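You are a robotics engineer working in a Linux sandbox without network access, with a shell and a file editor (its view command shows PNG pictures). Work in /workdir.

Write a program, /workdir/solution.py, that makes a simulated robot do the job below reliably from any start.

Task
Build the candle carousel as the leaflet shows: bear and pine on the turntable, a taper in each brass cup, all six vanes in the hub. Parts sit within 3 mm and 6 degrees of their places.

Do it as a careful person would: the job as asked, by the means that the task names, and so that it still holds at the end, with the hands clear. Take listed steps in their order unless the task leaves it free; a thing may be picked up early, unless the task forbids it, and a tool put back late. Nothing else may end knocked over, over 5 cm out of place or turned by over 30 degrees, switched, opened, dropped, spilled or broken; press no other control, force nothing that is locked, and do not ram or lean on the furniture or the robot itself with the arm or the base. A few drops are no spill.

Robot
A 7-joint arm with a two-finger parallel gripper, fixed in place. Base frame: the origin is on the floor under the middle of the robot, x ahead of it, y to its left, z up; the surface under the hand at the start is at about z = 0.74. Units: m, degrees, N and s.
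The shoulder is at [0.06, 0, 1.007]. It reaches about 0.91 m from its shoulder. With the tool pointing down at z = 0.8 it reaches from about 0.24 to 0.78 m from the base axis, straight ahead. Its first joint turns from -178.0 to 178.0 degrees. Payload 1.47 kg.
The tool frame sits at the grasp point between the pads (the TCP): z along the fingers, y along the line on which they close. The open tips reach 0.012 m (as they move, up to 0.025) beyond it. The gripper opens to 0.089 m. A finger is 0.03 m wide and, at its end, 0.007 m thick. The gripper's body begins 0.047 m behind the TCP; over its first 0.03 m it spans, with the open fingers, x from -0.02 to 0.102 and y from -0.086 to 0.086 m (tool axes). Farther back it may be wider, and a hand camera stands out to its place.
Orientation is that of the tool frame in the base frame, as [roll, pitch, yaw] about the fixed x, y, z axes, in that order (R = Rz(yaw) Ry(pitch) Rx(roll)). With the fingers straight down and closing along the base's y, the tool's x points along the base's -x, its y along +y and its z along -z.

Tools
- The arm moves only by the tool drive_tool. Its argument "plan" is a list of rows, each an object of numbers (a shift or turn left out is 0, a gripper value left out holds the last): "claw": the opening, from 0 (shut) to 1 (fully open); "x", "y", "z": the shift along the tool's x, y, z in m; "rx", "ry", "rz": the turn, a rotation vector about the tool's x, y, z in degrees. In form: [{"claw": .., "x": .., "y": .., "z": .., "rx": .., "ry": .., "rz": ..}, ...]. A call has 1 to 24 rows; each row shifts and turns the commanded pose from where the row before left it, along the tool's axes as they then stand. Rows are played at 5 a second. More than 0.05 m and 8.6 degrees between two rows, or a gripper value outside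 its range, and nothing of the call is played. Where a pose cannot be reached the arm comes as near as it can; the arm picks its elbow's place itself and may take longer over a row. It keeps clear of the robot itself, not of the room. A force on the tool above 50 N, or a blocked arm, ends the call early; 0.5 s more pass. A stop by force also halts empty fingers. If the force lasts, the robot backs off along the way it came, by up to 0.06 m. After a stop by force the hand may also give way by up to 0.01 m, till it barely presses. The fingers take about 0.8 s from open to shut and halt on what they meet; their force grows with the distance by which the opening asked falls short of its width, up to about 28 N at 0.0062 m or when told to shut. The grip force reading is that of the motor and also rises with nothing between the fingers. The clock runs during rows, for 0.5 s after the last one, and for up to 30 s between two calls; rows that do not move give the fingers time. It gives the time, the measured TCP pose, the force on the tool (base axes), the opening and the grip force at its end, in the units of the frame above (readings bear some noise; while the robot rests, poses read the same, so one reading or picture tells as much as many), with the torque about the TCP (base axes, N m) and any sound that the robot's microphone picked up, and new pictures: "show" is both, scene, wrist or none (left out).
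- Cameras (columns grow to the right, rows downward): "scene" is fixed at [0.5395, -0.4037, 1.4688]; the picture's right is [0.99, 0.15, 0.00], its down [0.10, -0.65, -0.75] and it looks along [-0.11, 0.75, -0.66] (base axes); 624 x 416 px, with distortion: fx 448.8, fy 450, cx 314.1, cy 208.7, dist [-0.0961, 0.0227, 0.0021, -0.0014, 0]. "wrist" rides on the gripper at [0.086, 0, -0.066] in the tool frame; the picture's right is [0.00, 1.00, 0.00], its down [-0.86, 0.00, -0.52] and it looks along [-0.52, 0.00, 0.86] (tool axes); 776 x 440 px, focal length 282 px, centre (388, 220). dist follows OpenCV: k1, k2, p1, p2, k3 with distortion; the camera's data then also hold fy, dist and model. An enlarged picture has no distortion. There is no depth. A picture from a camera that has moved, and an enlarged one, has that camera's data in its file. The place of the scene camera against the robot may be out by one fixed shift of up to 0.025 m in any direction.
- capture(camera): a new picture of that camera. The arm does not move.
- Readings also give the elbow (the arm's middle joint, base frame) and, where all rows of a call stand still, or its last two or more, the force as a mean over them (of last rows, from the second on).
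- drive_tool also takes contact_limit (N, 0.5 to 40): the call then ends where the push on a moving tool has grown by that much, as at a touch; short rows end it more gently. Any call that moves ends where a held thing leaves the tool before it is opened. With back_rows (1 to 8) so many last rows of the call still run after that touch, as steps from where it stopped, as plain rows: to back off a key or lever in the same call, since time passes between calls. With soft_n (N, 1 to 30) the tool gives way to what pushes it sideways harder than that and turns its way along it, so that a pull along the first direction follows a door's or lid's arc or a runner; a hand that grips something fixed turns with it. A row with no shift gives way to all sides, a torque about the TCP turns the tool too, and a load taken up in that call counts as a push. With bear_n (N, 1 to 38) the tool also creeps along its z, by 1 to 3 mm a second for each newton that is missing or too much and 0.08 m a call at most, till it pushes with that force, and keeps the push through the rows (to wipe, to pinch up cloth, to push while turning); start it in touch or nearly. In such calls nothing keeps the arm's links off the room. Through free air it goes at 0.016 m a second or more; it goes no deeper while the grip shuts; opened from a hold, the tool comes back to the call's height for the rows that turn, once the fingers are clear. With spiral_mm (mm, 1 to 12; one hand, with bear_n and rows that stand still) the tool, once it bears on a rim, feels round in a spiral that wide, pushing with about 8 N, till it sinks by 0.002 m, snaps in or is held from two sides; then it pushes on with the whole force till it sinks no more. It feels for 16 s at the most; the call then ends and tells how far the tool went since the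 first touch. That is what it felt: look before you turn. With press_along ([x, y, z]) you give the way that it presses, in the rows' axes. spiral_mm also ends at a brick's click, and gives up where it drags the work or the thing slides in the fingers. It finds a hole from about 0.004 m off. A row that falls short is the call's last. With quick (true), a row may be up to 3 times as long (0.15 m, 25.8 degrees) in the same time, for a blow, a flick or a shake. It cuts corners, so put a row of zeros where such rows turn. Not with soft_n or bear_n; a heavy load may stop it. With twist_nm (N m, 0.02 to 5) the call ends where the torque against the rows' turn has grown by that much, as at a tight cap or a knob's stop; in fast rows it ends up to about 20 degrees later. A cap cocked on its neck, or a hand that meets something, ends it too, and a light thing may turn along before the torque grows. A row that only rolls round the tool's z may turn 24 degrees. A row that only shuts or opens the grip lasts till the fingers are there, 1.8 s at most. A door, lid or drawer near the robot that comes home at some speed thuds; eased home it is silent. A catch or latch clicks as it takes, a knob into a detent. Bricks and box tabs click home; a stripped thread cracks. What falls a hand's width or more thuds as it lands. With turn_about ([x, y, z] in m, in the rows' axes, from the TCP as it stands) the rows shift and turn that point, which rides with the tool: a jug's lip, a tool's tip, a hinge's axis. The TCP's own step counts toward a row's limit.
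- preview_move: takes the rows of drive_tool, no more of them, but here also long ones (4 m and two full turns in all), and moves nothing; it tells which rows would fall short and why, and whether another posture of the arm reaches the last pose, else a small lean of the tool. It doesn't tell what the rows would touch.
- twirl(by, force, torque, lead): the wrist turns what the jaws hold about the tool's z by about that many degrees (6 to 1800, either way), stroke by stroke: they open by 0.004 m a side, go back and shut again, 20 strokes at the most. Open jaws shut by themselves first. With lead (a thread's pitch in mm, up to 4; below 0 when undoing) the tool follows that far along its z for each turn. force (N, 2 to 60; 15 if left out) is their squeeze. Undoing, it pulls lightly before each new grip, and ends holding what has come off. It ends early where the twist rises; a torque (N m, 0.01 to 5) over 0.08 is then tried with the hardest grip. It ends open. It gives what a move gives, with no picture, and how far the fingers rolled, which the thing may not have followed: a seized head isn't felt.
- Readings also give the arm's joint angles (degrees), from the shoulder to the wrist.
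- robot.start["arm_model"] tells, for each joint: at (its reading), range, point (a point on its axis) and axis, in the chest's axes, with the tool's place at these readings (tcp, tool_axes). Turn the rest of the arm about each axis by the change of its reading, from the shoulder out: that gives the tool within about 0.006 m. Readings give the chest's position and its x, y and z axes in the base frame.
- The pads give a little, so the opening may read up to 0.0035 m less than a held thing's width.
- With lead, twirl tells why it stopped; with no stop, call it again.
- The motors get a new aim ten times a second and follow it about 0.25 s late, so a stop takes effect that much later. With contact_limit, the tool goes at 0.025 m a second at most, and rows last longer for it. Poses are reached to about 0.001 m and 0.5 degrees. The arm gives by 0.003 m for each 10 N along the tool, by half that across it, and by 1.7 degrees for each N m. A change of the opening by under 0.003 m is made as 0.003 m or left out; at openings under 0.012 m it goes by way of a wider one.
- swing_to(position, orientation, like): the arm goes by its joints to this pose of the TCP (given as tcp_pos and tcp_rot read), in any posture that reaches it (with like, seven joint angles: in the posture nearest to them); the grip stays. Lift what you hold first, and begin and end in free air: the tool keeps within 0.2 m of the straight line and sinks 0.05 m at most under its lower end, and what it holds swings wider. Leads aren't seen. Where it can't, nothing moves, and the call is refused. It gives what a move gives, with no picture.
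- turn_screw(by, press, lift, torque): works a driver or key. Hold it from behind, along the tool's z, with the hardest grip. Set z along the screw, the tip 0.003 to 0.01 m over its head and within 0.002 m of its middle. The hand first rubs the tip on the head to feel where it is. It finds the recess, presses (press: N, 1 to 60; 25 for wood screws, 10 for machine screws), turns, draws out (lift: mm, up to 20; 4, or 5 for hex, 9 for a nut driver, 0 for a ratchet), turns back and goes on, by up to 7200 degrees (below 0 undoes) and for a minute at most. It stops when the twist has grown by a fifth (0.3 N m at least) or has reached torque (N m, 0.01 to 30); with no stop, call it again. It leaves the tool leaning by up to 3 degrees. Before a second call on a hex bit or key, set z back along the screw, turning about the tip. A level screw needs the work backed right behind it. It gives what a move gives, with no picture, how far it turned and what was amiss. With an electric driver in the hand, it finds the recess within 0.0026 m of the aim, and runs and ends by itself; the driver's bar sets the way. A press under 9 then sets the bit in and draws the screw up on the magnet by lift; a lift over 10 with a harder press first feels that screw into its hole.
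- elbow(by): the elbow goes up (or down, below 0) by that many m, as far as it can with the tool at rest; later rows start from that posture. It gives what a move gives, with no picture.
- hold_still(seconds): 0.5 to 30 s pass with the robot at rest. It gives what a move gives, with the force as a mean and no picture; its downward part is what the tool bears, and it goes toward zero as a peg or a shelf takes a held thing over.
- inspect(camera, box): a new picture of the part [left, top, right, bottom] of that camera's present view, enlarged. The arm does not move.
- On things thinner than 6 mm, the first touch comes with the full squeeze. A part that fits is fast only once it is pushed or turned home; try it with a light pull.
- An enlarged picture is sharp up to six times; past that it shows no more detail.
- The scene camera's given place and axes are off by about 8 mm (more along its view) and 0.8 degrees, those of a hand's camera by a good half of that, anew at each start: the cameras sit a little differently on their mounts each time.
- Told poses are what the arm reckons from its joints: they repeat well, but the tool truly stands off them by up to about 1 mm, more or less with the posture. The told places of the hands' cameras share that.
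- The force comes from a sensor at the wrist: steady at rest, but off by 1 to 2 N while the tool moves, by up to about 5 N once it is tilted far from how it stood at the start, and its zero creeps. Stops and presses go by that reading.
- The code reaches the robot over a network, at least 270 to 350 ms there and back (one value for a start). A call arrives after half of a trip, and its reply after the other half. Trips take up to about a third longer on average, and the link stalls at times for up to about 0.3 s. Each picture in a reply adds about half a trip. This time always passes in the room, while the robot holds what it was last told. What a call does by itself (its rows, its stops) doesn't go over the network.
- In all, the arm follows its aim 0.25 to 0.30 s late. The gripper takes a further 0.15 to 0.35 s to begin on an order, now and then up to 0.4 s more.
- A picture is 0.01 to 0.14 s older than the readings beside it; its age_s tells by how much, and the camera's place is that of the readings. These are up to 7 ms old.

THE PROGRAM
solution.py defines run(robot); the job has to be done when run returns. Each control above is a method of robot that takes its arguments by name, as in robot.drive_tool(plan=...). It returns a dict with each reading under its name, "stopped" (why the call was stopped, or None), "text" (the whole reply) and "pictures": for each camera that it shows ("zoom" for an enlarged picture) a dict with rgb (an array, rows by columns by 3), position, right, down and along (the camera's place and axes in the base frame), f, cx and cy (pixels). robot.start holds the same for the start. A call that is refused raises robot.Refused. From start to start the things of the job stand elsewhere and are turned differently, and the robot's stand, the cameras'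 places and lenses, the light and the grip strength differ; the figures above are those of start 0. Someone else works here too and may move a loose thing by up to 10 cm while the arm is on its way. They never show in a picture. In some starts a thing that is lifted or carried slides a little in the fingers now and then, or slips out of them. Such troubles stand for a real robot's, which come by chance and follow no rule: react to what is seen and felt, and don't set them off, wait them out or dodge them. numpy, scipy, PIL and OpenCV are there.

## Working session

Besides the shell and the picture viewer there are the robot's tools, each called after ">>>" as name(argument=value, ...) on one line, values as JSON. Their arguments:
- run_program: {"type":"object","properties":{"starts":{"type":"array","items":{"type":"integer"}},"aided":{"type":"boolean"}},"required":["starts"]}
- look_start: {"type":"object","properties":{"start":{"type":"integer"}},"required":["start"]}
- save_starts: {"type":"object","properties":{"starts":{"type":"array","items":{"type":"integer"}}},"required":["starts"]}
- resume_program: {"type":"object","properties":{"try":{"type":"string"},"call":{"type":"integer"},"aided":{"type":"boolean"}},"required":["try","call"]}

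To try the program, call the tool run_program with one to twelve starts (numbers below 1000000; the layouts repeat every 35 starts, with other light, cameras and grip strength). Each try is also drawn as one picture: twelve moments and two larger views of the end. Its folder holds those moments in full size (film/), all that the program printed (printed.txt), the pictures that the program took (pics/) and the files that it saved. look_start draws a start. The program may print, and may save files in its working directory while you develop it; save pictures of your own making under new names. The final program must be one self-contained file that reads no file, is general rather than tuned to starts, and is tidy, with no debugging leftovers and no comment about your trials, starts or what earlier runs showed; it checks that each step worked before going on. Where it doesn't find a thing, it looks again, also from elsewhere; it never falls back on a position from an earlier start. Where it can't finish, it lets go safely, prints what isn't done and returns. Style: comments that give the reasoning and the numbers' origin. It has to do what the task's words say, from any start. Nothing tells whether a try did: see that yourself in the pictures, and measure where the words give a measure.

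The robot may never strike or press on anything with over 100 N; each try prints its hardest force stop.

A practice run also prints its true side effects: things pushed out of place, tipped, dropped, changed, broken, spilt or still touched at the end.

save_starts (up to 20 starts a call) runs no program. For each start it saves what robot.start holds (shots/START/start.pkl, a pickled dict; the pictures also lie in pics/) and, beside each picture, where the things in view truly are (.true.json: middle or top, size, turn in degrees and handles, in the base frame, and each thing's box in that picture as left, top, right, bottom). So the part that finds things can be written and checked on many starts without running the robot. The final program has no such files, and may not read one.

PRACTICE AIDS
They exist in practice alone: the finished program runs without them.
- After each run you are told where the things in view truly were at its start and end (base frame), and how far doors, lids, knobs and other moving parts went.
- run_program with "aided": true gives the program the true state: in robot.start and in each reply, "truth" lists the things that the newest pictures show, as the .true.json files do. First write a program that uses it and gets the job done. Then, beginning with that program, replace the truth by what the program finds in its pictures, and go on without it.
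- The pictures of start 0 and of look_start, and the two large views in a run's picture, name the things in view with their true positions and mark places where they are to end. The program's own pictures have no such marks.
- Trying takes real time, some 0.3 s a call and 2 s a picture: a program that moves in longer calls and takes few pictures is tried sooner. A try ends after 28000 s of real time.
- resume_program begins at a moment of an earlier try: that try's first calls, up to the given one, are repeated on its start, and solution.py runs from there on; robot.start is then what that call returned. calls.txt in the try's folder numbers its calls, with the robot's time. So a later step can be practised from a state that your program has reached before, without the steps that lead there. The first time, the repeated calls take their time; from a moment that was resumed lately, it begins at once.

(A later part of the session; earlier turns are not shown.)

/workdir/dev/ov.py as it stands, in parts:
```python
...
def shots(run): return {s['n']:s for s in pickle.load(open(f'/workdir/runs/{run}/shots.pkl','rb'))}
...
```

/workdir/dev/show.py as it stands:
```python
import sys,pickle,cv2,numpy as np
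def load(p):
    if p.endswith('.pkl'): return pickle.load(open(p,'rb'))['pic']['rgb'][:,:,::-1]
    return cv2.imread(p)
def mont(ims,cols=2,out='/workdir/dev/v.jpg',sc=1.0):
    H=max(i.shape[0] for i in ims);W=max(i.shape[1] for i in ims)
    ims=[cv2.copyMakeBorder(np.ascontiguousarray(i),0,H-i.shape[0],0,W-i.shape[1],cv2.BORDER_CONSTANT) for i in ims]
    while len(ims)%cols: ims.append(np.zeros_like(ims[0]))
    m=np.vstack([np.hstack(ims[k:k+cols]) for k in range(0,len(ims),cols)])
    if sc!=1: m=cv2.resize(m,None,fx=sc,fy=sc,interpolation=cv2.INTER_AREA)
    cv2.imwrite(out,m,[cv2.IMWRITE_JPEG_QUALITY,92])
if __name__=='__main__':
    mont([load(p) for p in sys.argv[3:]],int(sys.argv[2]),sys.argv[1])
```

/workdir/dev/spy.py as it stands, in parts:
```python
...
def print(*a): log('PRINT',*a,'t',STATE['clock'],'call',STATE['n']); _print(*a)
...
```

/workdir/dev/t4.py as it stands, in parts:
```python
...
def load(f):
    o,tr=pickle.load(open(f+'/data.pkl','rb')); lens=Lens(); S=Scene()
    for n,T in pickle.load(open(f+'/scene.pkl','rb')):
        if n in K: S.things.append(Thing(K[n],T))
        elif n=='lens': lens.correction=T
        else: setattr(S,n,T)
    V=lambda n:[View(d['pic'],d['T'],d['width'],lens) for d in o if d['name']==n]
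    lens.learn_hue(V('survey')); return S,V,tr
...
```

```bash
cd /workdir && cat src/80_lookout.py src/90_builder.py
```

```text
# ---------------------------------------------------------------------------
# Looking about with the hand camera
# ---------------------------------------------------------------------------

# The survey goes out and back, high enough to pass over the leaflet. For each sweep: the
# camera's distance from the shoulder, the tilt of the fingers, and the azimuths.
SURVEY_HEIGHT = 1.19
SWEEPS = ((0.57, 15, (100, 60, 25, -10, -50)), (0.72, 35, (-35, 0, 30, 60, 95)))
# Spreads of a held part's pose about the TCP, in tool axes. The pads centre and square it, so
# it can only be off, or slide, within their plane.
IN_HAND, SLID = (0.8, 0.4, 0.8, 1, 3, 1), (6, 1, 6, 5, 15, 5)


class Lookout:
    def __init__(self, robot, planner):
        self.robot, self.planner, self.arm, self.scene = robot, planner, planner.arm, planner.scene
        self.lens, self.calibrated, self.surveys = Lens(), False, 0
        self.first = View(robot.start["pictures"]["wrist"], self.arm.pose, self.arm.opening, self.lens)
        self.expected_hold = None

    def picture(self, points=None):
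        """A picture of the whole view, or enlarged about the points (sharp up to six times)."""
        size = self.first.size
        low, high = 0 * size, size
        if points is not None:
            pixels = self.first.project(apply(self.first.tool @ inv(self.arm.pose), points))[0]
            low, high = np.clip([pixels.min(0), pixels.max(0)], 0, size)
        half = size / 2 * np.clip(1.2 * ((high - low) / size).max(), 1 / 6, 1)
        middle = np.clip((low + high) / 2, half, size - half)
        box = np.r_[middle - half, middle + half].round().astype(int).tolist()
        reply = self.robot.inspect(camera="wrist", box=box)
        view = View(reply["pictures"]["zoom"], self.arm.pose, self.arm.opening, self.lens)
        if self.arm.load:
            view.own.append(self.arm.load.body)
        return view

    def close_ups(self, things, count, distance, earlier=(), watch=False, turned=False):
        """Add pictures of the things from new sides; with watch, a whole view goes with each."""
        views, points = list(earlier), np.vstack([thing.cloud for thing in things])
        for _ in range(count):
            self.planner.travel(*self.planner.view_point(points, things, distance, views, turned))
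            if watch:
                views.append(self.picture())
                self.watch(views[-1])
            views.append(self.picture(points))
        return views

    def watch(self, view):
        """Make sure that nothing in a whole view has been moved."""
        for thing in self.scene.things:
            if (thing.parent is None and self.scene.left_its_place(thing, view)
                    and (thing.kind is LEAFLET or self.scene.refit(thing, [view]).support < FOUND)):
                raise Setback(f"a {thing.kind.name} is no longer where it was")

    def overview(self):
        """Pictures of the whole table, each time from other places, and the carousel in them."""
        views, space = [], Space(self.scene)
        for reach, tilt, azimuths in SWEEPS:
            for azimuth in np.add(azimuths, (0, -12, 8)[self.surveys % 3]):
                tool = pointing_down(0, tilt)
                tool = (shift(*self.planner.chain.shoulder[:2], SURVEY_HEIGHT) @ rot("z", azimuth)
                        @ shift(*((reach, 0, 0) - (tool @ MOUNT)[:3, 3])) @ tool)
                joints, room = self.planner.chain.inverse(tool)
                if room[0] > 1 and self.planner.room_at(space, joints)[0] > 0.035:
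                    self.planner.travel(tool, joints[0])
                    views.append(self.picture())
        self.surveys += 1
        if not views:
            raise Setback("there is no place to look from")
        if not self.calibrated:
            self.lens.learn_hue(views)
            self.scene.outline = whole_table(views).table_outline()
        if not self.scene.find_base(whole_table(views)):
            raise Setback("the base is not to be seen")
        if self.calibrated:
            self.audit()
        else:
            self.calibrate(views)
        return views

    def calibrate(self, distant):
        """Find the camera's true seat from the base, which is large and of known size."""
        base = self.scene.one(BASE)
        if not self.scene.all(LEAFLET):
            self.scene.search(LEAFLET, whole_table(distant), USUAL)
        # What else stands on the table is not known yet, so the hand keeps above the turntable's top.
        around = np.mgrid[-0.3:0.3:0.02, -0.3:0.3:0.02].reshape(2, -1).T
        self.scene.strangers = level(base.centre[:2] + around, TABLE + 0.13)
        near = self.close_ups([base], 4, 0.28, turned=True)
        for _ in range(2):
            base.put(calibrate(self.lens, BASE.shape, base.pose, near + distant))
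            found = best_fit(BASE, base.pose, near, [])
            base.put(found.pose)
        if found.support < 0.5:
            self.lens.correction = np.eye(4)
            self.scene.things.remove(base)
            raise Setback("the pictures of the base do not agree")
        self.calibrated = True

    def survey(self):
        """Find everything anew; what does not show from above is searched for from close by."""
        scene, top = self.scene, whole_table(self.overview())
        scene.take_stock(top)
        scene.find_strangers(top)
        for points, things in scene.hiding_places():
            if not scene.missing():
                break
            views = []
            for _ in range(3):
                self.planner.travel(*self.planner.view_point(points, things, 0.28, views))
                views.append(self.picture(np.vstack([points + step for step in level(circle(0.05, 4), 0)])))
            scene.search_all(TopView(views, points.mean(0), 0.2), (USUAL, ON_WOOD, FALLEN))
            scene.find_strangers(top)

    def study(self, thing):
        """Measure a thing and its neighbours from close by; gives the pictures."""
        scene, views = self.scene, self.close_ups([thing], 2, 0.19, watch=True)
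        found = scene.refit(thing, views)
        if found.support < SURE:
            views = self.close_ups([thing], 1, 0.19, views)
            found = scene.refit(thing, views)
        if thing.parent and (found.support < FOUND or not thing.sits_in(thing.parent, thing.seat)):
            scene.loosen(thing)
        if not thing.parent and found.support < SURE:
            found = scene.reconsider(thing, found, TopView(views, thing.centre, 0.13))
        if found.support < FOUND:
            raise Setback(f"the {thing.kind.name} is not where it was")
        for other in scene.things:
            if (other is not thing and not other.parent and other.kind is not LEAFLET
                    and np.linalg.norm(other.centre - thing.centre) < other.kind.shape.radius + 0.08):
                scene.refit(other, views)
        scene.adopt()
        return views

    def confirm(self, thing, views):
        """Refit the thing. The newest picture must bear it out; earlier ones only add depth."""
        self.scene.refit(thing, views)
        newest = fit(thing.kind.shape, thing.pose, views[-1:], reaches=(), others=self.scene.bodies(thing))
        if newest.support < FOUND and len(views) > 1:
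            del views[:-1]
            newest = self.scene.refit(thing, views)
        return newest.support > FOUND

    def check_hold(self, view):
        """Measure how the part sits in the fingers."""
        part, tool, others = self.arm.load, self.arm.pose, self.scene.bodies()
        shape, expected = part.kind.shape, tool @ self.expected_hold
        del view.own[1:]
        found = fit(shape, expected, [view], IN_HAND, NEARBY, others, tool)
        distance, angle = gap(tool, found.pose @ inv(self.expected_hold))
        if found.support < SURE or distance > 1.5 * MM or angle > 3:
            slid = max((fit(shape, tool @ rot("y", pivoted) @ self.expected_hold, [view], SLID, FROM_AFAR,
                            others, tool) for pivoted in fan(0, 12, 24)), key=merit)
            if slid.support > found.support + 0.05:
                found, self.expected_hold = slid, inv(tool) @ slid.pose
        if found.support < FOUND:
            self.arm.wait()
            raise Setback(f"the {part.kind.name} does not sit in the fingers as it should")
        part.put(found.pose)
        view.own.append(part.body)

    def find_carousel(self):
        """Find the carousel again from above it, with a part in the hand."""
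        base, view = self.scene.one(BASE), self.picture()
        self.check_hold(view)
        if self.scene.refit(base, [view]).support < 0.5:
            self.scene.find_base(TopView([view], base.centre, 0.25))
            if self.scene.refit(base, [view]).support < 0.5:
                self.overview()
                return
        for thing in self.scene.family(base):
            if thing.kind in PLAY:
                self.scene.refit(thing, [view])

    def audit(self):
        """Look at the carousel from three sides; a part that is not in its seat is loose again."""
        base, *parts = self.scene.family(self.scene.one(BASE))
        views = self.close_ups([base, *parts], 3, 0.33)
        if self.scene.refit(base, views).support < FOUND:
            raise Setback("the base is not where it was")
        for part in parts:
            if part.parent and (self.scene.refit(part, views).support < FOUND
                                or not part.sits_in(part.parent, part.seat)):
                self.study(part)


def whole_table(views):
    """A top view of all that the arm can reach in front of it and to its sides."""
    return TopView(views, (0.4, 0.1), 0.95)


# ---------------------------------------------------------------------------
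# Building
# ---------------------------------------------------------------------------

# The force reading is off by 1 to 2 N on the move, so a touch counts from twice that.
TOUCH = 4
# Where to try (mm, along and across the camera's line of sight) if a part lands on its seat's
# rim: the tightest fit, a figure's, has 1.3 mm of play, and a picture tells least along its sight.
TRIES = ((0, 0), (0, 0), (1.3, 0), (-1.3, 0), (0, 1.3), (0, -1.3))
# Thirteen parts, some taken twice, and room for mishaps; so many in a row end the work.
ROUNDS, PATIENCE = 60, 8


class Builder:
    def __init__(self, robot):
        self.arm, self.scene = Arm(robot), Scene()
        self.planner = Planner(self.arm, self.scene)
        self.lookout = Lookout(robot, self.planner)

    def build(self):
        """Work through the leaflet; after any setback, look at everything anew."""
        known, setbacks = False, 0
        for _ in range(ROUNDS):
            try:
                if self.arm.load:
                    self.deliver(to_seat=False)
                if not known:
                    self.rise()
                    self.lookout.survey()
                    known = True
                if self.scene.undone():
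                    setbacks *= not self.advance(self.scene.undone()[0])
                    continue
                self.lookout.audit()
                if not self.scene.undone():
                    return
            except Setback as setback:
                print(f"Setback: {setback}.")
                known, setbacks = False, setbacks + 1
                if setbacks == PATIENCE:
                    return

    def rise(self):
        """Lift the empty hand to the survey's height, in the upright posture that plans count on."""
        arm, chain = self.arm, self.arm.chain
        if not self.scene.things:
            arm.move(shift(z=max(0, 1.1 - arm.aim[2, 3])) @ arm.aim)
        azimuth = self.planner.bearing(arm.pose[:3, 3])[0]
        tool = (shift(*chain.shoulder[:2], 1.1) @ rot("z", azimuth) @ shift(0.45)
                @ pointing_down(np.clip(-np.degrees(arm.joints[6]), -120, 120)))
        if self.scene.things:
            self.planner.travel(tool)
        else:
            arm.swing(tool, chain.inverse(tool)[0][0])
        # Nearly shut, the fingers hide the least of the picture.
        arm.grip(0.02)

    def advance(self, kind):
        """Move one part for this step. Tells whether it is now built in."""
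        part = self.choose(kind)
        views = self.lookout.study(part)
        if not part.parent:
            plan = self.planner.plan(part, to_seat=part.kind is kind)
            if plan.grasp is None:
                raise Setback(f"there is no way to take the {part.kind.name}")
            self.take(part, plan.grasp, views)
            self.deliver(to_seat=part.kind is kind)
        return part.parent is not None

    def choose(self, kind):
        """The part of this kind that is easiest to take, or else another that is in its way."""
        parts = self.scene.loose(kind)
        if not parts:
            raise Setback(f"no loose {kind.name} is to be seen")
        free = [part for part in parts if not self.scene.lying_on(part)]
        costs = [self.planner.plan(part).cost for part in free]
        if min(costs, default=np.inf) < np.inf:
            return free[np.argmin(costs)]
        others = [other for step in STEPS for other in self.scene.loose(step) if other is not parts[0]]
        tree = cKDTree(parts[0].cloud)
        near = [other for other in others if tree.query(other.cloud)[0].min() < 0.04]
        return next(iter(self.scene.lying_on(parts[0]) + near + parts))

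    def take(self, part, grasp, views):
        arm, name, planned = self.arm, part.kind.name, part.pose @ grasp.tool
        arm.grip(opened(grasp))
        self.planner.travel(hover_over(planned))
        views.append(self.lookout.picture(part.corners))
        if not self.lookout.confirm(part, views) or gap(planned, part.pose @ grasp.tool)[0] > 6 * MM:
            raise Setback(f"the {name} is not where it was")
        tool = part.pose @ grasp.tool
        arm.move(tool @ shift(z=-STANDOFF))
        arm.move(tool, 5 * MM, contact_limit=1.5 * TOUCH)
        miss = (inv(arm.pose) @ tool)[:3, 3]
        if np.linalg.norm(miss) > 2.5 * MM:
            self.give_up(tool, f"something was in the way to the {name}")
        arm.grip(0)
        if not 0.55 * grasp.width < arm.opening < grasp.width + 2.5 * MM:
            arm.grip(max(opened(grasp), arm.opening + GAP))
            self.give_up(tool, f"the fingers did not shut on the {name}")
        flat = part.kind is VANE and grasp.width > 9 * MM and arm.opening < 8.5 * MM
        hold = shift(miss[0], 0, miss[2]) @ inv(squared(grasp.tool) if flat else grasp.tool)
        gripped, lift = arm.aim, lift_height(part)
        self.scene.things.remove(part)
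        part.parent, part.local, arm.load, self.lookout.expected_hold = arm, hold, part, hold
        if arm.move(shift(z=lift) @ gripped, 5 * MM, contact_limit=2.5 * TOUCH):
            arm.move(gripped, 3 * MM, contact_limit=TOUCH)
            self.let_go()
            self.planner.shunned.append(tool)
            raise Setback(f"the {name} is caught on something")
        self.lookout.check_hold(self.lookout.picture(part.corners))

    def give_up(self, tool, reason):
        """Draw the open hand back from a grasp, and prefer another one next time."""
        self.planner.shunned.append(tool)
        self.draw_back(tool)
        raise Setback(reason)

    def draw_back(self, tool):
        self.arm.follow([*between(self.arm.aim, tool @ shift(z=-STANDOFF), 8 * MM), hover_over(tool)])

    def let_go(self):
        part, self.arm.load = self.arm.load, None
        part.attach(None)
        self.scene.things.append(part)
        self.arm.grip(self.arm.opening + 2 * GAP)
        self.draw_back(self.arm.aim)

    def deliver(self, to_seat):
        """Bring the held part to a seat, planning anew whenever that has moved; else put it down."""
        part = self.arm.load
        for attempt in range(6):
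            goal = self.planner.plan(part, to_seat and attempt < 5).goal
            if goal is None:
                raise Setback(f"there is no place for the {part.kind.name}")
            if goal.home is None:
                return self.put_down(goal)
            if self.approach(goal):
                return self.insert(goal)

    def put_down(self, goal):
        arm, part = self.arm, self.arm.load
        self.planner.travel(shift(z=goal.rise) @ goal.pose @ inv(part.local))
        arm.move(shift(z=-MM) @ goal.pose @ inv(part.local), 2.5 * MM, contact_limit=TOUCH)
        self.let_go()
        # It now falls onto the side that is nearest to how it was held, keeping its heading.
        rest = max(part.kind.rests, key=lambda T: T[2, :3] @ part.pose[2, :3])
        rest = rot("z", heading(part.pose @ inv(rest))) @ rest
        part.put(shift(*(part.centre - apply(rest, part.kind.shape.centre))[:2], TABLE) @ rest)

    def place_of(self, goal):
        """The goal's pose as its parent now stands."""
        return goal.home[0].pose @ goal.home[1] @ goal.spin

    def over(self, goal, rise):
        """The tool pose that holds the part so high over its seat."""
        place = self.place_of(goal)
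        along_seat = min(rise, self.arm.load.kind.entry)
        return (raised(rise, goal.outward) @ shift(z=-along_seat) @ place @ shift(z=along_seat)
                @ inv(self.arm.load.local))

    def aim_at(self, goal, views):
        """Look at the part and its seat together. Tells whether both are still as planned."""
        part, parent = self.arm.load, goal.home[0]
        around = np.linalg.norm(parent.cloud - goal.pose[:3, 3], axis=1) < part.kind.shape.radius + 0.045
        views.append(self.lookout.picture(np.r_[part.corners, parent.cloud[around]]))
        before = self.over(goal, 0)
        self.lookout.check_hold(views[-1])
        return self.lookout.confirm(parent, views) and nearly(before, self.over(goal, 0))

    def approach(self, goal):
        """Come down over the seat in stages, with a look at each: someone may move the carousel.
        Tells whether the part now hangs just over its seat."""
        arm, low = self.arm, self.arm.load.kind.entry + 0.01
        rises = np.linspace(goal.rise, low, 2 + int((goal.rise - low) / 0.07))
        rises = rises[arm.chain.inverse([self.over(goal, rise) for rise in rises])[1] > 1]
        if not len(rises):
            return False
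        planned, high, views = self.over(goal, 0), self.over(goal, rises[0]), []
        self.planner.travel(high)
        self.lookout.find_carousel()
        if not (nearly(planned, self.over(goal, 0)) and nearly(high, arm.pose)):
            return False
        for rise in rises:
            blocked = rise < rises[0] and arm.move(self.over(goal, rise), 5 * MM, contact_limit=TOUCH)
            if blocked or not self.aim_at(goal, views):
                arm.move(high, 0.02)
                self.lookout.find_carousel()
                return False
        return True

    def insert(self, goal):
        """Lower the part into its seat by touch, let go, and see that it sits there."""
        arm, part, (parent, seat) = self.arm, self.arm.load, goal.home
        entry, sight = part.kind.entry, rot("z", heading(arm.pose))
        for along, across in TRIES:
            aside = shift(*apply(sight, (along * MM, across * MM, 0)))
            arm.settle(aside @ self.over(goal, entry + 3 * MM))
            # Rows of 1.5 mm go at 7.5 mm/s; a stop comes 0.25 s late, which adds about 6 N.
            down = (self.over(goal, -MM) - self.over(goal, entry + 3 * MM))[:3, 3]
            arm.move(shift(*down) @ arm.aim, 1.5 * MM, contact_limit=TOUCH)
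            # On the rim, the part would stand 5.7 mm high at the least.
            if (inv(self.place_of(goal)) @ part.pose)[2, 3] < 2.8 * MM:
                break
            arm.move(self.over(goal, entry + 0.01), 4 * MM)
            if not self.aim_at(goal, []):
                arm.move(self.over(goal, min(goal.rise, entry + 0.06)), 0.01)
                raise Setback(f"the seat of the {part.kind.name} has moved")
        else:
            self.planner.shunned.append(self.over(goal, 0))
            raise Setback(f"the {part.kind.name} does not go into its seat")
        place = self.place_of(goal)
        self.let_go()
        part.put(place)
        part.attach(parent, seat)
        views = [self.lookout.picture(np.r_[part.corners, apply(place, level(circle(0.045, 8), 0))])]
        self.scene.refit(parent, views)
        if self.scene.refit(part, views).support < 0.55 or not part.sits_in(parent, seat):
            self.lookout.study(part)

    def finish(self):
        """Leave the hand empty and clear of everything, and tell what is not done."""
        for step in (self.lower_load, self.rise):
            try:
                step()
            except Setback as setback:
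                print(f"Setback: {setback}.")
        undone = [kind.name for kind in self.scene.undone()]
        print(f"Not built in: {', '.join(undone)}." if undone else "The carousel is built.")

    def lower_load(self):
        """Put a part that is still held on the table, or at least lower it onto what is below."""
        try:
            if self.arm.load:
                self.deliver(to_seat=False)
        finally:
            if self.arm.load:
                drop = self.arm.load.corners[:, 2].min() - TABLE
                self.arm.move(shift(z=-drop) @ self.arm.aim, 3 * MM, contact_limit=TOUCH)
                self.let_go()


def nearly(A, B):
    """Whether a tool pose is so near to another that the room planned for it still holds."""
    return bool(np.all(np.less(gap(A, B), (8 * MM, 8))))


def run(robot):
    builder = Builder(robot)
    builder.build()
    builder.finish()
```

```bash
cd /workdir && cat dev/spy.py dev/ov.py dev/lib.py dev/build.sh; ls runs/016_start2 runs/016_start2/pics | head -80
```

```text
# ---- development logging ----
import pickle, traceback, time, sys
np.set_printoptions(precision=1,suppress=True,linewidth=200)
LOG=open('log.txt','w',buffering=1); STATE=dict(n=0,clock=0,truth=[],shots=[],depth=0)
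def log(*a): LOG.write(' '.join(str(x) for x in a)+'\n')
def eul(T): return Rotation.from_matrix(T[:3,:3]).as_euler('xyz',degrees=True)
def ps(T): return f"{(T[:3,3]*1e3).round(1).tolist()} {eul(T).round(1).tolist()}"
TN={'vane':'carousel vane','candle block':'block','vane holder':'holder'}
def versus(kind,T):
    c=apply(T,kind.shape.centre if kind is not TAPER else (0,0,.0425)); t=[t for t in STATE['truth'] if TN.get(kind.name,kind.name) in t['name']]
    if not t: return ''
    t=min(t,key=lambda t:np.linalg.norm(c-t['centre']))
    return f"TRUTH d{(c-t['centre'])*1e3} yaw {wrap(heading(T)-t['yaw'],kind.period or 1):.0f} tilt {lean(T):.0f}/{t['tilt']}"
class Spy:
    def __init__(s,robot): s.robot=robot; s.start=robot.start; s.Refused=robot.Refused
    def __getattr__(s,name):
        def call(**kw):
            STATE['n']+=1; n=STATE['n']
            try: r=getattr(s.robot,name)(**kw)
            except s.Refused as e:
                log(f'      #{n} {name} REFUSED {e}'); raise
            if r.get('truth'): STATE['truth']=r['truth']
            if 'tcp_pos' in r:
                STATE['clock']=r['clock']
                log(f"      #{n} {name[:5]} t{r['clock']} n{len(kw.get('plan',[]))} {r['tcp_pos']} {r['tcp_rot']} w{r['width']} F{r['wrist_force']} q{[round(x) for x in r['joint angles']]} {r['text'][:r['text'].find('clock')][:200]!r}"+(f" SOUND {r['text'][r['text'].find('sound'):][:80]!r}" if 'sound' in r['text'] else ''))
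            else: log(f"      #{n} {name} {kw.get('box')}")
            return r
        return call
def trace(cls,name,before=None,after=None):
    f=getattr(cls,name)
    def g(self,*a,**k):
        t0=time.process_time(); x=before(self,*a,**k) if before else None
        r=f(self,*a,**k)
        if after: after(self,r,x,time.process_time()-t0,*a,**k)
        return r
    setattr(cls,name,g)
def dump(): pickle.dump(STATE['shots'],open('shots.pkl','wb'))
def snapshot(self,v,x,dt,*a,**k):
    L=self.arm.load
    STATE['shots'].append(dict(n=STATE['n'],tool=v.tool,opening=self.arm.opening,lens=self.lens.correction,hue=self.lens.table_hue,told=v.told,f=v.f,centre=v.centre,outline=self.scene.outline,strangers=self.scene.strangers,
        things=[(t.kind.name,t.pose,t.parent is not None) for t in self.scene.things],load=L and (L.kind.name,L.local,self.expected_hold),truth=STATE['truth'],joints=self.arm.joints))
trace(Lookout,'picture',after=snapshot)
def refitted(self,F,T0,dt,thing,views):
    log(f"    refit {thing.kind.name} s{F.support:.2f} seen{F.seen:.1f}/{len(views)} moved {(F.pose-T0)[:3,3]*1e3} {gap(F.pose,T0)[1]:.1f}deg",
        f"misfit {thing.misfit(thing.parent.pose@thing.seat)[0]*1e3:.1f}mm {thing.misfit(thing.parent.pose@thing.seat)[1]:.1f}deg" if thing.parent else '',versus(thing.kind,F.pose),f'{dt:.1f}s')
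trace(Scene,'refit',lambda s,t,v:t.pose,refitted)
trace(Scene,'reconsider',after=lambda s,F,x,dt,t,f,top:log(f"  reconsider {t.kind.name} {f.support:.2f}->{F.support:.2f} {versus(t.kind,F.pose)} {dt:.0f}s"))
trace(Scene,'search',lambda s,*a:len(s.things),lambda s,r,n,dt,kind,top,e:log(f"    search {kind.name} effort{e} +{len(s.things)-n} {dt:.0f}s",[ps(t.pose) for t in s.things[n:]]))
def held(self,r,x,dt,view):
    L=self.arm.load; F=fit(L.kind.shape,L.pose,[type('V',(View,),{'__init__':lambda s:s.__dict__.update(view.__dict__,own=view.own[:1])})()],reaches=(),others=self.scene.bodies())
    D=L.local@inv(x); log(f"    hold {L.kind.name} s{F.support:.2f} seen{F.seen:.2f} vs expected {ps(D)} {'SLID' if x is not self.expected_hold else ''} {versus(L.kind,L.pose)}")
trace(Lookout,'check_hold',lambda s,v:s.expected_hold,held)
def planned(self,P,x,dt,part,*a,**k):
    log(f"    plan {part.kind.name} cost {P.cost:.1f} {dt:.1f}s",*(() if P.grasp is None else (f"grasp {ps(P.grasp.tool)} w{P.grasp.width*1e3:.1f}",'seat' if P.goal.home else 'TABLE',ps(P.goal.pose))))
trace(Planner,'plan',after=planned)
trace(Lookout,'calibrate',after=lambda s,r,x,dt,v:log('  calibrated',ps(s.lens.correction),s.scene.one(BASE) and versus(BASE,s.scene.one(BASE).pose)))
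trace(Lookout,'survey',lambda s:log('SURVEY t',STATE['clock']),lambda s,r,x,dt:(dump(),log(f'  surveyed {dt:.0f}s missing',[k.name for k in s.scene.missing()],'strangers',len(s.scene.strangers)//10)))
trace(Lookout,'audit',lambda s:log('  AUDIT'))
trace(Lookout,'find_carousel',lambda s:log('  find_carousel'))
trace(Lookout,'study',lambda s,t:log('  study',t.kind.name,ps(t.pose)))
trace(Builder,'advance',lambda s,k:log('STEP',k.name,'t',STATE['clock'],'call',STATE['n']),lambda s,r,x,dt,k:(dump(),log('  built' if r else '  NOT built',f'{dt:.0f}s cpu')))
for _n in ('take','approach','insert','put_down'): trace(Builder,_n,lambda s,*a,_n=_n:log('  '+_n))
def went(self,r,x,dt,goal,step=0,**k):
    if step==1.5*MM: log(f"  lowered: touched {r} short {(self.pose-goal)[:3,3]*1e3}")
trace(Arm,'move',after=went)
trace(Arm,'settle',after=lambda s,r,x,dt,g:log(f"    settled {(s.pose-g)[:3,3]*1e3} {gap(s.pose,g)[1]:.1f}deg"))
_print=print
def print(*a): log('PRINT',*a,'t',STATE['clock'],'call',STATE['n']); _print(*a)
_run=run
def run(robot):
    try: _run(Spy(robot))
    except Exception: log(traceback.format_exc()); _print('CRASH',traceback.format_exc()[-300:])
    dump()
# ov.py run cols n1 n2 ... -> v.jpg overlay of the program's model on its pictures
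from lib import *
K={k.name:k for k in KINDS}
def shots(run): return {s['n']:s for s in pickle.load(open(f'/workdir/runs/{run}/shots.pkl','rb'))}
def view_of(run,s):
    lens=Lens(); lens.correction=s['lens']; lens.table_hue=s['hue']; T=s['told']
    rgb=cv2.imread(f"/workdir/runs/{run}/pics/{s['n']:03d}_zoom.png")[:,:,::-1].copy()
    return View(dict(rgb=rgb,f=s['f'],cx=s['centre'][0]+.5,cy=s['centre'][1]+.5,right=T[:3,0],down=T[:3,1],along=T[:3,2],position=T[:3,3]),s['tool'],s['opening'],lens)
def scene_of(s):
    S=Scene(); S.things=[Thing(K[n],T) for n,T,_ in s['things']]; S.outline=s['outline']; S.strangers=s['strangers']; return S
if __name__=='__main__':
    run=sys.argv[1]; A=shots(run); ims=[]; cols=int(sys.argv[2])
    for n in sys.argv[3:]:
        raw=n.endswith('r'); s=A[int(n.strip('r'))]; v=view_of(run,s); B=scene_of(s).bodies()
        if s['load']: B.append((K[s['load'][0]].shape,s['tool']@s['load'][2]))
        im=v.rgb[:,:,::-1].copy()
        if not raw:
            for b in B: overlay(v,[b],im,[x for x in B if x is not b])
        ims.append(im if cols<=2 else cv2.resize(im,None,fx=2/cols,fy=2/cols,interpolation=cv2.INTER_AREA))
    mont(ims,cols,'v.jpg')
import glob,os
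_src=''.join(open(f).read() for f in sorted(glob.glob('/workdir/src/*.py')))
open('/workdir/dev/_all.py','w').write(_src)
exec(compile(_src,'/workdir/dev/_all.py','exec'))
import pickle,time,sys,json
sys.path.insert(0,'/workdir/dev')
from show import mont
np.set_printoptions(precision=1,suppress=True,linewidth=170)
def overlay(v,bodies,im=None,others=()):
    im=v.rgb[:,:,::-1].copy() if im is None else im
    for sh,T in bodies:
        e=Edges(sh,T,v,0.001,others)
        if e.count:
            for p,s in zip(e.pixels,e.outline): cv2.circle(im,(int(p[0]*16),int(p[1]*16)),12,(255,0,255) if s else (255,255,0),-1,cv2.LINE_AA,4)
    return im
def eul(T): return Rotation.from_matrix(T[:3,:3]).as_euler('xyz',degrees=True)
NAMES={'base':'base','turntable':'turntable','bear':'bear','pine':'pine','taper':'taper','hub':'hub','vane':'carousel vane','candle block':'block','vane holder':'holder','leaflet':'leaflet'}
def versus(kind,T,tr):
    P=apply(T,kind.shape.corners); c=apply(T,kind.shape.centre if kind is not LEAFLET else (0,0,.133))
    t=[t for t in tr if NAMES[kind.name] in t['name']]
    if not t: return 'no truth'
    t=min(t,key=lambda t:np.linalg.norm(c[:2]-t['centre'][:2]))
    return f"d{(c-t['centre'])*1e3} yaw {wrap(heading(T)-t['yaw'],kind.period or 1):.0f} tilt {lean(T):.0f}/{t['tilt']}"
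#!/bin/sh
# dev/build.sh [extra files...]  -> solution.py (no argument: final)
cd /workdir; cat src/*.py "$@" > solution.py; python3 -m py_compile solution.py && wc -l solution.py
runs/016_start2:
calls.txt
film
film.png
log.txt
pics
printed.txt
shots.pkl
solution.py

runs/016_start2/pics:
000_scene.json
000_scene.png
000_wrist.json
000_wrist.png
006_zoom.json
006_zoom.png
008_zoom.json
008_zoom.png
011_zoom.json
011_zoom.png
013_zoom.json
013_zoom.png
016_zoom.json
016_zoom.png
018_zoom.json
018_zoom.png
021_zoom.json
021_zoom.png
023_zoom.json
023_zoom.png
026_zoom.json
026_zoom.png
028_zoom.json
028_zoom.png
031_zoom.json
031_zoom.png
033_zoom.json
033_zoom.png
036_zoom.json
036_zoom.png
038_zoom.json
038_zoom.png
046_zoom.json
046_zoom.png
047_zoom.json
047_zoom.png
053_zoom.json
053_zoom.png
054_zoom.json
054_zoom.png
059_zoom.json
059_zoom.png
066_zoom.json
066_zoom.png
071_zoom.json
071_zoom.png
072_zoom.json
072_zoom.png
074_zoom.json
074_zoom.png
086_zoom.json
086_zoom.png
089_zoom.json
089_zoom.png
090_zoom.json
090_zoom.png
093_zoom.json
093_zoom.png
094_zoom.json
094_zoom.png
098_zoom.json
098_zoom.png
104_zoom.json
104_zoom.png
115_zoom.json
115_zoom.png
116_zoom.json
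116_zoom.png
119_zoom.json
```

```bash
cd /workdir/dev && python3 - <<'E'
import re
s=open('ov.py').read()
s=s.replace("""def shots(run): return {s['n']:s for s in pickle.load(open(f'/workdir/runs/{run}/shots.pkl','rb'))}""","""def shots(run):
    A=pickle.load(open(f'/workdir/runs/{run}/shots.pkl','rb')); files=sorted(glob.glob(f'/workdir/runs/{run}/pics/*_zoom.png'),key=lambda f:int(os.path.basename(f).split('_')[0]))
    for s,f in zip(A[::-1],files[::-1]): s['file']=f
    return {s['n']:s for s in A}""")
s=s.replace("""cv2.imread(f"/workdir/runs/{run}/pics/{s['n']:03d}_zoom.png")""","cv2.imread(s['file'])")
open('ov.py','w').write(s)
E
python3 -c "
from ov import *
A=shots('016_start2'); print([(n,os.path.basename(s['file'])[:3]) for n,s in A.items()])
"; grep -v '^      #' ../runs/016_start2/log.txt | sed -n '/STEP bear/,$p' | cut -c1-190 | head -90; python3 ov.py 016_start2 2 85 109 158 164
```

```text
[(5, '006'), (7, '008'), (9, '011'), (11, '013'), (13, '016'), (15, '018'), (17, '021'), (19, '023'), (21, '026'), (23, '028'), (25, '031'), (27, '033'), (29, '036'), (31, '038'), (37, '046'), (38, '047'), (43, '053'), (44, '054'), (48, '059'), (53, '066'), (57, '071'), (58, '072'), (60, '074'), (69, '086'), (72, '089'), (73, '090'), (75, '093'), (76, '094'), (80, '098'), (85, '104'), (94, '115'), (95, '116'), (97, '119'), (98, '120'), (100, '122'), (104, '127'), (109, '133'), (113, '137'), (114, '138'), (116, '140'), (118, '143'), (120, '145'), (126, '152'), (130, '156'), (131, '157'), (135, '161'), (136, '162'), (140, '167'), (145, '173'), (146, '174'), (148, '176'), (149, '177'), (153, '182'), (158, '187'), (161, '191'), (162, '192'), (164, '194'), (166, '196'), (185, '217'), (187, '219'), (189, '221'), (191, '224'), (193, '226'), (195, '228'), (197, '230'), (199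, '232'), (201, '234'), (203, '236'), (205, '239'), (207, '241'), (209, '243'), (213, '247'), (215, '249'), (217, '252'), (219, '254'), (221, '256'), (223, '258'), (225, '260'), (227, '262'), (229, '264'), (231, '267'), (234, '270'), (237, '273'), (239, '275'), (243, '280'), (245, '282'), (247, '284'), (249, '286'), (251, '288'), (253, '290'), (255, '292'), (257, '294'), (259, '297'), (261, '299'), (264, '302'), (266, '304'), (269, '307'), (275, '314'), (277, '316'), (279, '318'), (281, '320'), (283, '322'), (285, '324'), (287, '326'), (289, '329'), (291, '331'), (293, '333'), (295, '335'), (297, '337'), (299, '339'), (303, '343'), (305, '345'), (307, '348'), (309, '350'), (311, '352'), (313, '354'), (315, '356'), (317, '358'), (319, '360'), (321, '362')]
STEP bear t 142.2 call 69
    plan bear cost 3.8 1.3s grasp [-17.9, -0.0, 46.6] [-180.0, 30.0, -180.0] w8.0 seat [375.5, 319.4, 773.6] [-0.1, -0.0, -135.5]
  study bear [65.5, 644.5, 740.0] [0.0, 0.0, 85.0]
    refit bear s0.68 seen3.1/4 moved [ 0.2 -0.7  0. ] 0.1deg  TRUTH d[0.  0.5 0. ] yaw -0 tilt 0/0 0.1s
    plan bear cost 3.8 0.5s grasp [-17.9, -0.0, 46.6] [-180.0, 30.0, -180.0] w8.0 seat [375.5, 319.4, 773.6] [-0.1, -0.0, -135.5]
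  take
    refit bear s0.60 seen3.9/5 moved [ 0.1 -0.   0. ] 0.2deg  TRUTH d[0.1 0.5 0. ] yaw 0 tilt 0/0 0.4s
    refit bear s0.74 seen0.7/1 moved [0.6 1.5 0. ] 0.1deg  TRUTH d[0.7 2.  0.1] yaw 0 tilt 0/0 0.0s
    hold bear s0.68 seen0.46 vs expected [1.2, 0.5, 1.0] [0.3, -3.0, -0.4] SLID TRUTH d[ 0.4  2.4 -0.6] yaw 0 tilt 3/0
    plan bear cost 8.4 0.3s grasp [-17.0, -0.5, 48.4] [179.5, 27.0, 179.5] w8.0 TABLE [1.9, 543.4, 740.0] [0.0, 0.0, -120.0]
  put_down
  NOT built 3s cpu
STEP bear t 185.6 call 91
    plan bear cost 2.4 1.0s grasp [-17.9, -0.0, 46.6] [-180.0, 30.0, -180.0] w8.0 seat [375.5, 319.4, 773.6] [-0.1, -0.0, -135.5]
  study bear [1.7, 543.2, 740.0] [0.0, 0.0, -119.8]
    refit bear s0.63 seen3.1/4 moved [ 0.9  4.1 -0.1] 0.4deg  TRUTH d[-0.2  1.2 -0.1] yaw -0 tilt 0/0 0.4s
    refit bear s0.56 seen3.9/5 moved [0.1 0.  0.1] 0.2deg  TRUTH d[-0.1  1.2 -0. ] yaw -0 tilt 0/0 0.4s
  reconsider bear 0.56->0.56 TRUTH d[-0.1  1.2 -0. ] yaw -0 tilt 0/0 4s
    plan bear cost 2.4 0.9s grasp [-17.9, -0.0, 46.6] [-180.0, 30.0, -180.0] w8.0 seat [375.5, 319.4, 773.6] [-0.1, -0.0, -135.5]
  take
    refit bear s0.51 seen3.8/6 moved [ 0.1 -0.1  0.1] 0.2deg  TRUTH d[-0.1  1.2  0.1] yaw -1 tilt 0/0 0.4s
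    hold bear s0.44 seen0.48 vs expected [-0.6, -0.9, 2.0] [0.4, -3.2, -0.7] SLID TRUTH d[-1.5 -1.8  0.3] yaw -0 tilt 3/0
    plan bear cost 1.8 0.1s grasp [-18.9, 0.9, 48.1] [179.2, 26.8, 179.2] w8.0 seat [375.5, 319.4, 773.6] [-0.1, -0.0, -135.5]
  approach
  find_carousel
    hold bear s0.48 seen0.48 vs expected [-0.1, 0.0, -0.0] [-0.1, -0.3, 0.0]  TRUTH d[-1.7 -1.3  0.1] yaw 1 tilt 0/3
    refit base s0.79 seen0.6/1 moved [ 0.1 -0.1  0. ] 0.1deg  TRUTH d[-0.9 -0.   0. ] yaw -0 tilt 0/0 0.0s
    refit turntable s0.67 seen0.9/1 moved [-0.2  0.  -0.1] 0.3deg misfit 0.2mm 0.1deg TRUTH d[-0.9  0.2  0. ] yaw 1 tilt 0/0 0.0s
    hold bear s0.48 seen0.51 vs expected [-0.1, 0.1, -0.1] [-0.2, -0.4, 0.0]  TRUTH d[-2.7 -1.4 -0.8] yaw 1 tilt 0/3
    refit turntable s0.71 seen0.9/1 moved [ 0.  -0.1 -0. ] 0.6deg misfit 0.1mm 0.1deg TRUTH d[-0.9  0.2 -0. ] yaw 0 tilt 0/0 0.0s
    hold bear s0.62 seen0.46 vs expected [-0.9, -0.3, -0.8] [-0.6, 0.9, 0.6] SLID TRUTH d[-2.  -0.8 -0.3] yaw -0 tilt 2/4
    refit turntable s0.68 seen1.8/2 moved [0.  0.  0.1] 0.1deg misfit 0.2mm 0.1deg TRUTH d[-0.8  0.2  0.1] yaw 0 tilt 0/0 0.1s
    hold bear s0.52 seen0.47 vs expected [0.1, -0.0, 0.1] [0.1, 0.3, 0.0]  TRUTH d[-2.4 -0.8 -0.5] yaw -0 tilt 1/2
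    refit turntable s0.67 seen2.7/3 moved [0.1 0.1 0.1] 0.3deg misfit 0.4mm 0.2deg TRUTH d[-0.5  0.3  0.2] yaw 0 tilt 0/0 0.1s
    hold bear s0.52 seen0.52 vs expected [-0.0, -0.0, -0.1] [0.0, 0.1, -0.1]  TRUTH d[-2.5 -0.4 -0.4] yaw 0 tilt 0/2
    refit turntable s0.67 seen3.5/4 moved [0.1 0.1 0. ] 0.3deg misfit 0.5mm 0.2deg TRUTH d[-0.4  0.4  0.2] yaw 1 tilt 0/0 0.1s
  insert
    settled [-0.2 -0.3  0.7] 0.3deg
  lowered: touched False short [-0.6  0.8  1.6]
    refit turntable s0.73 seen0.7/1 moved [-0.2 -0.4  0. ] 2.8deg misfit 0.3mm 0.2deg TRUTH d[-0.7  0.   0.3] yaw -1 tilt 0/0 0.1s
    refit bear s0.41 seen0.6/1 moved [ 0.3 -0.2 -0.1] 2.9deg misfit 0.4mm 2.9deg TRUTH d[-1.5 -0.3 -0.3] yaw 1 tilt 0/0 0.0s
  study bear [377.1, 320.4, 773.7] [0.0, 0.1, -135.4]
    refit bear s0.63 seen3.0/4 moved [ 0.3  0.6 -0.1] 0.5deg misfit 0.8mm 3.4deg TRUTH d[-1.2  0.4 -0.4] yaw 0 tilt 0/0 0.1s
    refit bear s0.60 seen3.8/5 moved [ 0.1  0.1 -0.1] 0.2deg misfit 1.0mm 3.5deg TRUTH d[-1.1  0.5 -0.5] yaw -0 tilt 0/0 0.1s
    refit base s0.68 seen1.8/5 moved [-0.1  0.1  0.1] 0.0deg  TRUTH d[-1.   0.1  0.1] yaw -0 tilt 0/0 0.1s
    refit vane holder s0.79 seen1.5/5 moved [ 0.1 -0.2 -0. ] 0.0deg  TRUTH d[-0.6  0.3 -0.3] yaw -0 tilt 0/0 0.1s
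  built 10s cpu
STEP pine t 265.4 call 140
    plan pine cost 1.2 1.1s grasp [-18.1, -0.0, 44.6] [-180.0, 40.0, -180.0] w8.0 seat [319.3, 373.4, 773.9] [-0.0, -0.2, -132.6]
  study pine [154.6, 727.5, 739.9] [0.0, -0.0, 68.6]
    refit pine s0.72 seen2.8/4 moved [ 0.3 -0.  -0.4] 0.2deg  TRUTH d[-0.1  0.5 -0.5] yaw 0 tilt 0/0 0.1s
    refit vane s0.76 seen1.4/4 moved [ 0.6 -0.3 -0.7] 0.3deg  TRUTH d[-0.   0.8  0.1] yaw -0 tilt 36/33 0.0s
    plan pine cost 1.4 0.4s grasp [-18.1, -0.0, 44.6] [-180.0, 40.0, -180.0] w8.0 seat [319.3, 373.4, 773.9] [-0.0, -0.2, -132.6]
  take
    refit pine s0.68 seen3.7/5 moved [ 0.  -0.  -0.1] 0.1deg  TRUTH d[-0.   0.4 -0.7] yaw 1 tilt 0/0 0.1s
    hold pine s0.46 seen0.61 vs expected [0.7, 0.1, -0.1] [-0.5, -4.0, 0.2] SLID TRUTH d[1.1 0.8 0.1] yaw 0 tilt 4/0
    plan pine cost 0.3 0.1s grasp [-17.6, -0.1, 44.4] [-179.4, 36.0, -179.8] w8.0 seat [319.3, 373.4, 773.9] [-0.0, -0.2, -132.6]
  approach
  find_carousel
    hold pine s0.41 seen0.51 vs expected [0.4, -0.5, -1.2] [2.1, 0.3, 0.3] SLID TRUTH d[0.5 0.3 0.7] yaw -1 tilt 1/4
    refit base s0.80 seen0.6/1 moved [ 0.4 -0.7  0. ] 0.1deg  TRUTH d[-0.6 -0.6  0.1] yaw -1 tilt 0/0 0.0s
    refit turntable s0.78 seen0.7/1 moved [-0.1  0.1 -0.2] 0.6deg misfit 0.1mm 0.0deg TRUTH d[-0.7 -0.6  0.1] yaw -0 tilt 0/0 0.0s
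    hold pine s0.42 seen0.52 vs expected [0.1, -0.0, 0.1] [-0.0, 0.2, 0.0]  TRUTH d[0.6 0.3 0.5] yaw -1 tilt 1/4
    refit turntable s0.79 seen0.7/1 moved [ 0.  0. -0.] 0.0deg misfit 0.1mm 0.0deg TRUTH d[-0.6 -0.6  0.1] yaw -0 tilt 0/0 0.0s
    hold pine s0.42 seen0.52 vs expected [0.1, 0.0, 0.1] [-0.1, 0.2, 0.0]  TRUTH d[0.4 0.5 0.9] yaw -1 tilt 0/4
    refit turntable s0.73 seen1.5/2 moved [0.  0.1 0.1] 0.2deg misfit 0.2mm 0.0deg TRUTH d[-0.6 -0.6  0.2] yaw 0 tilt 0/0 0.1s
PRINT Setback: the pine does not sit in the fingers as it should. t 318.2 call 167
    plan pine cost 9.1 0.3s grasp [-16.5, 0.4, 43.8] [178.9, 36.5, -179.3] w8.0 TABLE [-20.0, 540.2, 740.0] [0.0, 0.0, 0.0]
  put_down
PRINT Setback: the arm fell short: stopped in row 9: the arm was blocked (arm near the robot's body); the commanded pose is now the measured one. t 326.7 call 172
    plan pine cost 9.1 0.3s grasp [-16.5, 0.4, 43.8] [178.9, 36.5, -179.3] w8.0 TABLE [-20.0, 540.2, 740.0] [0.0, 0.0, 0.0]
  put_down
PRINT Setback: the arm fell short: stopped in row 3: the arm was blocked (arm near the robot's body); the commanded pose is now the measured one. t 342.3 call 179
SURVEY t 349.3
  AUDIT
    refit base s0.06 seen2.4/3 moved [ 0.8 -0.2 -0. ] 0.3deg  TRUTH d[-387.3  593.5    0.5] yaw 45 tilt 0/0 1.1s
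PRINT Setback: the base is not where it was. t 385.3 call 209
SURVEY t 391.6
  AUDIT
    refit base s0.09 seen2.5/3 moved [0.4 0.8 0. ] 0.2deg  TRUTH d[-640.8  310.3    0.5] yaw 48 tilt 0/0 1.1s
PRINT Setback: the base is not where it was. t 438.6 call 239
SURVEY t 443.6
  AUDIT
    refit base s0.08 seen2.4/3 moved [0.7 0.4 0. ] 0.4deg  TRUTH d[-630.   355.8    0.5] yaw -49 tilt 0/0 1.1s
PRINT Setback: the base is not where it was. t 487.6 call 269
SURVEY t 495.6
  AUDIT
    refit base s0.06 seen2.4/3 moved [ 1.1 -0.5  0. ] 0.3deg  TRUTH d[-361.   621.7    0.5] yaw -41 tilt 0/0 1.1s
PRINT Setback: the base is not where it was. t 536.4 call 299
SURVEY t 542.9
```

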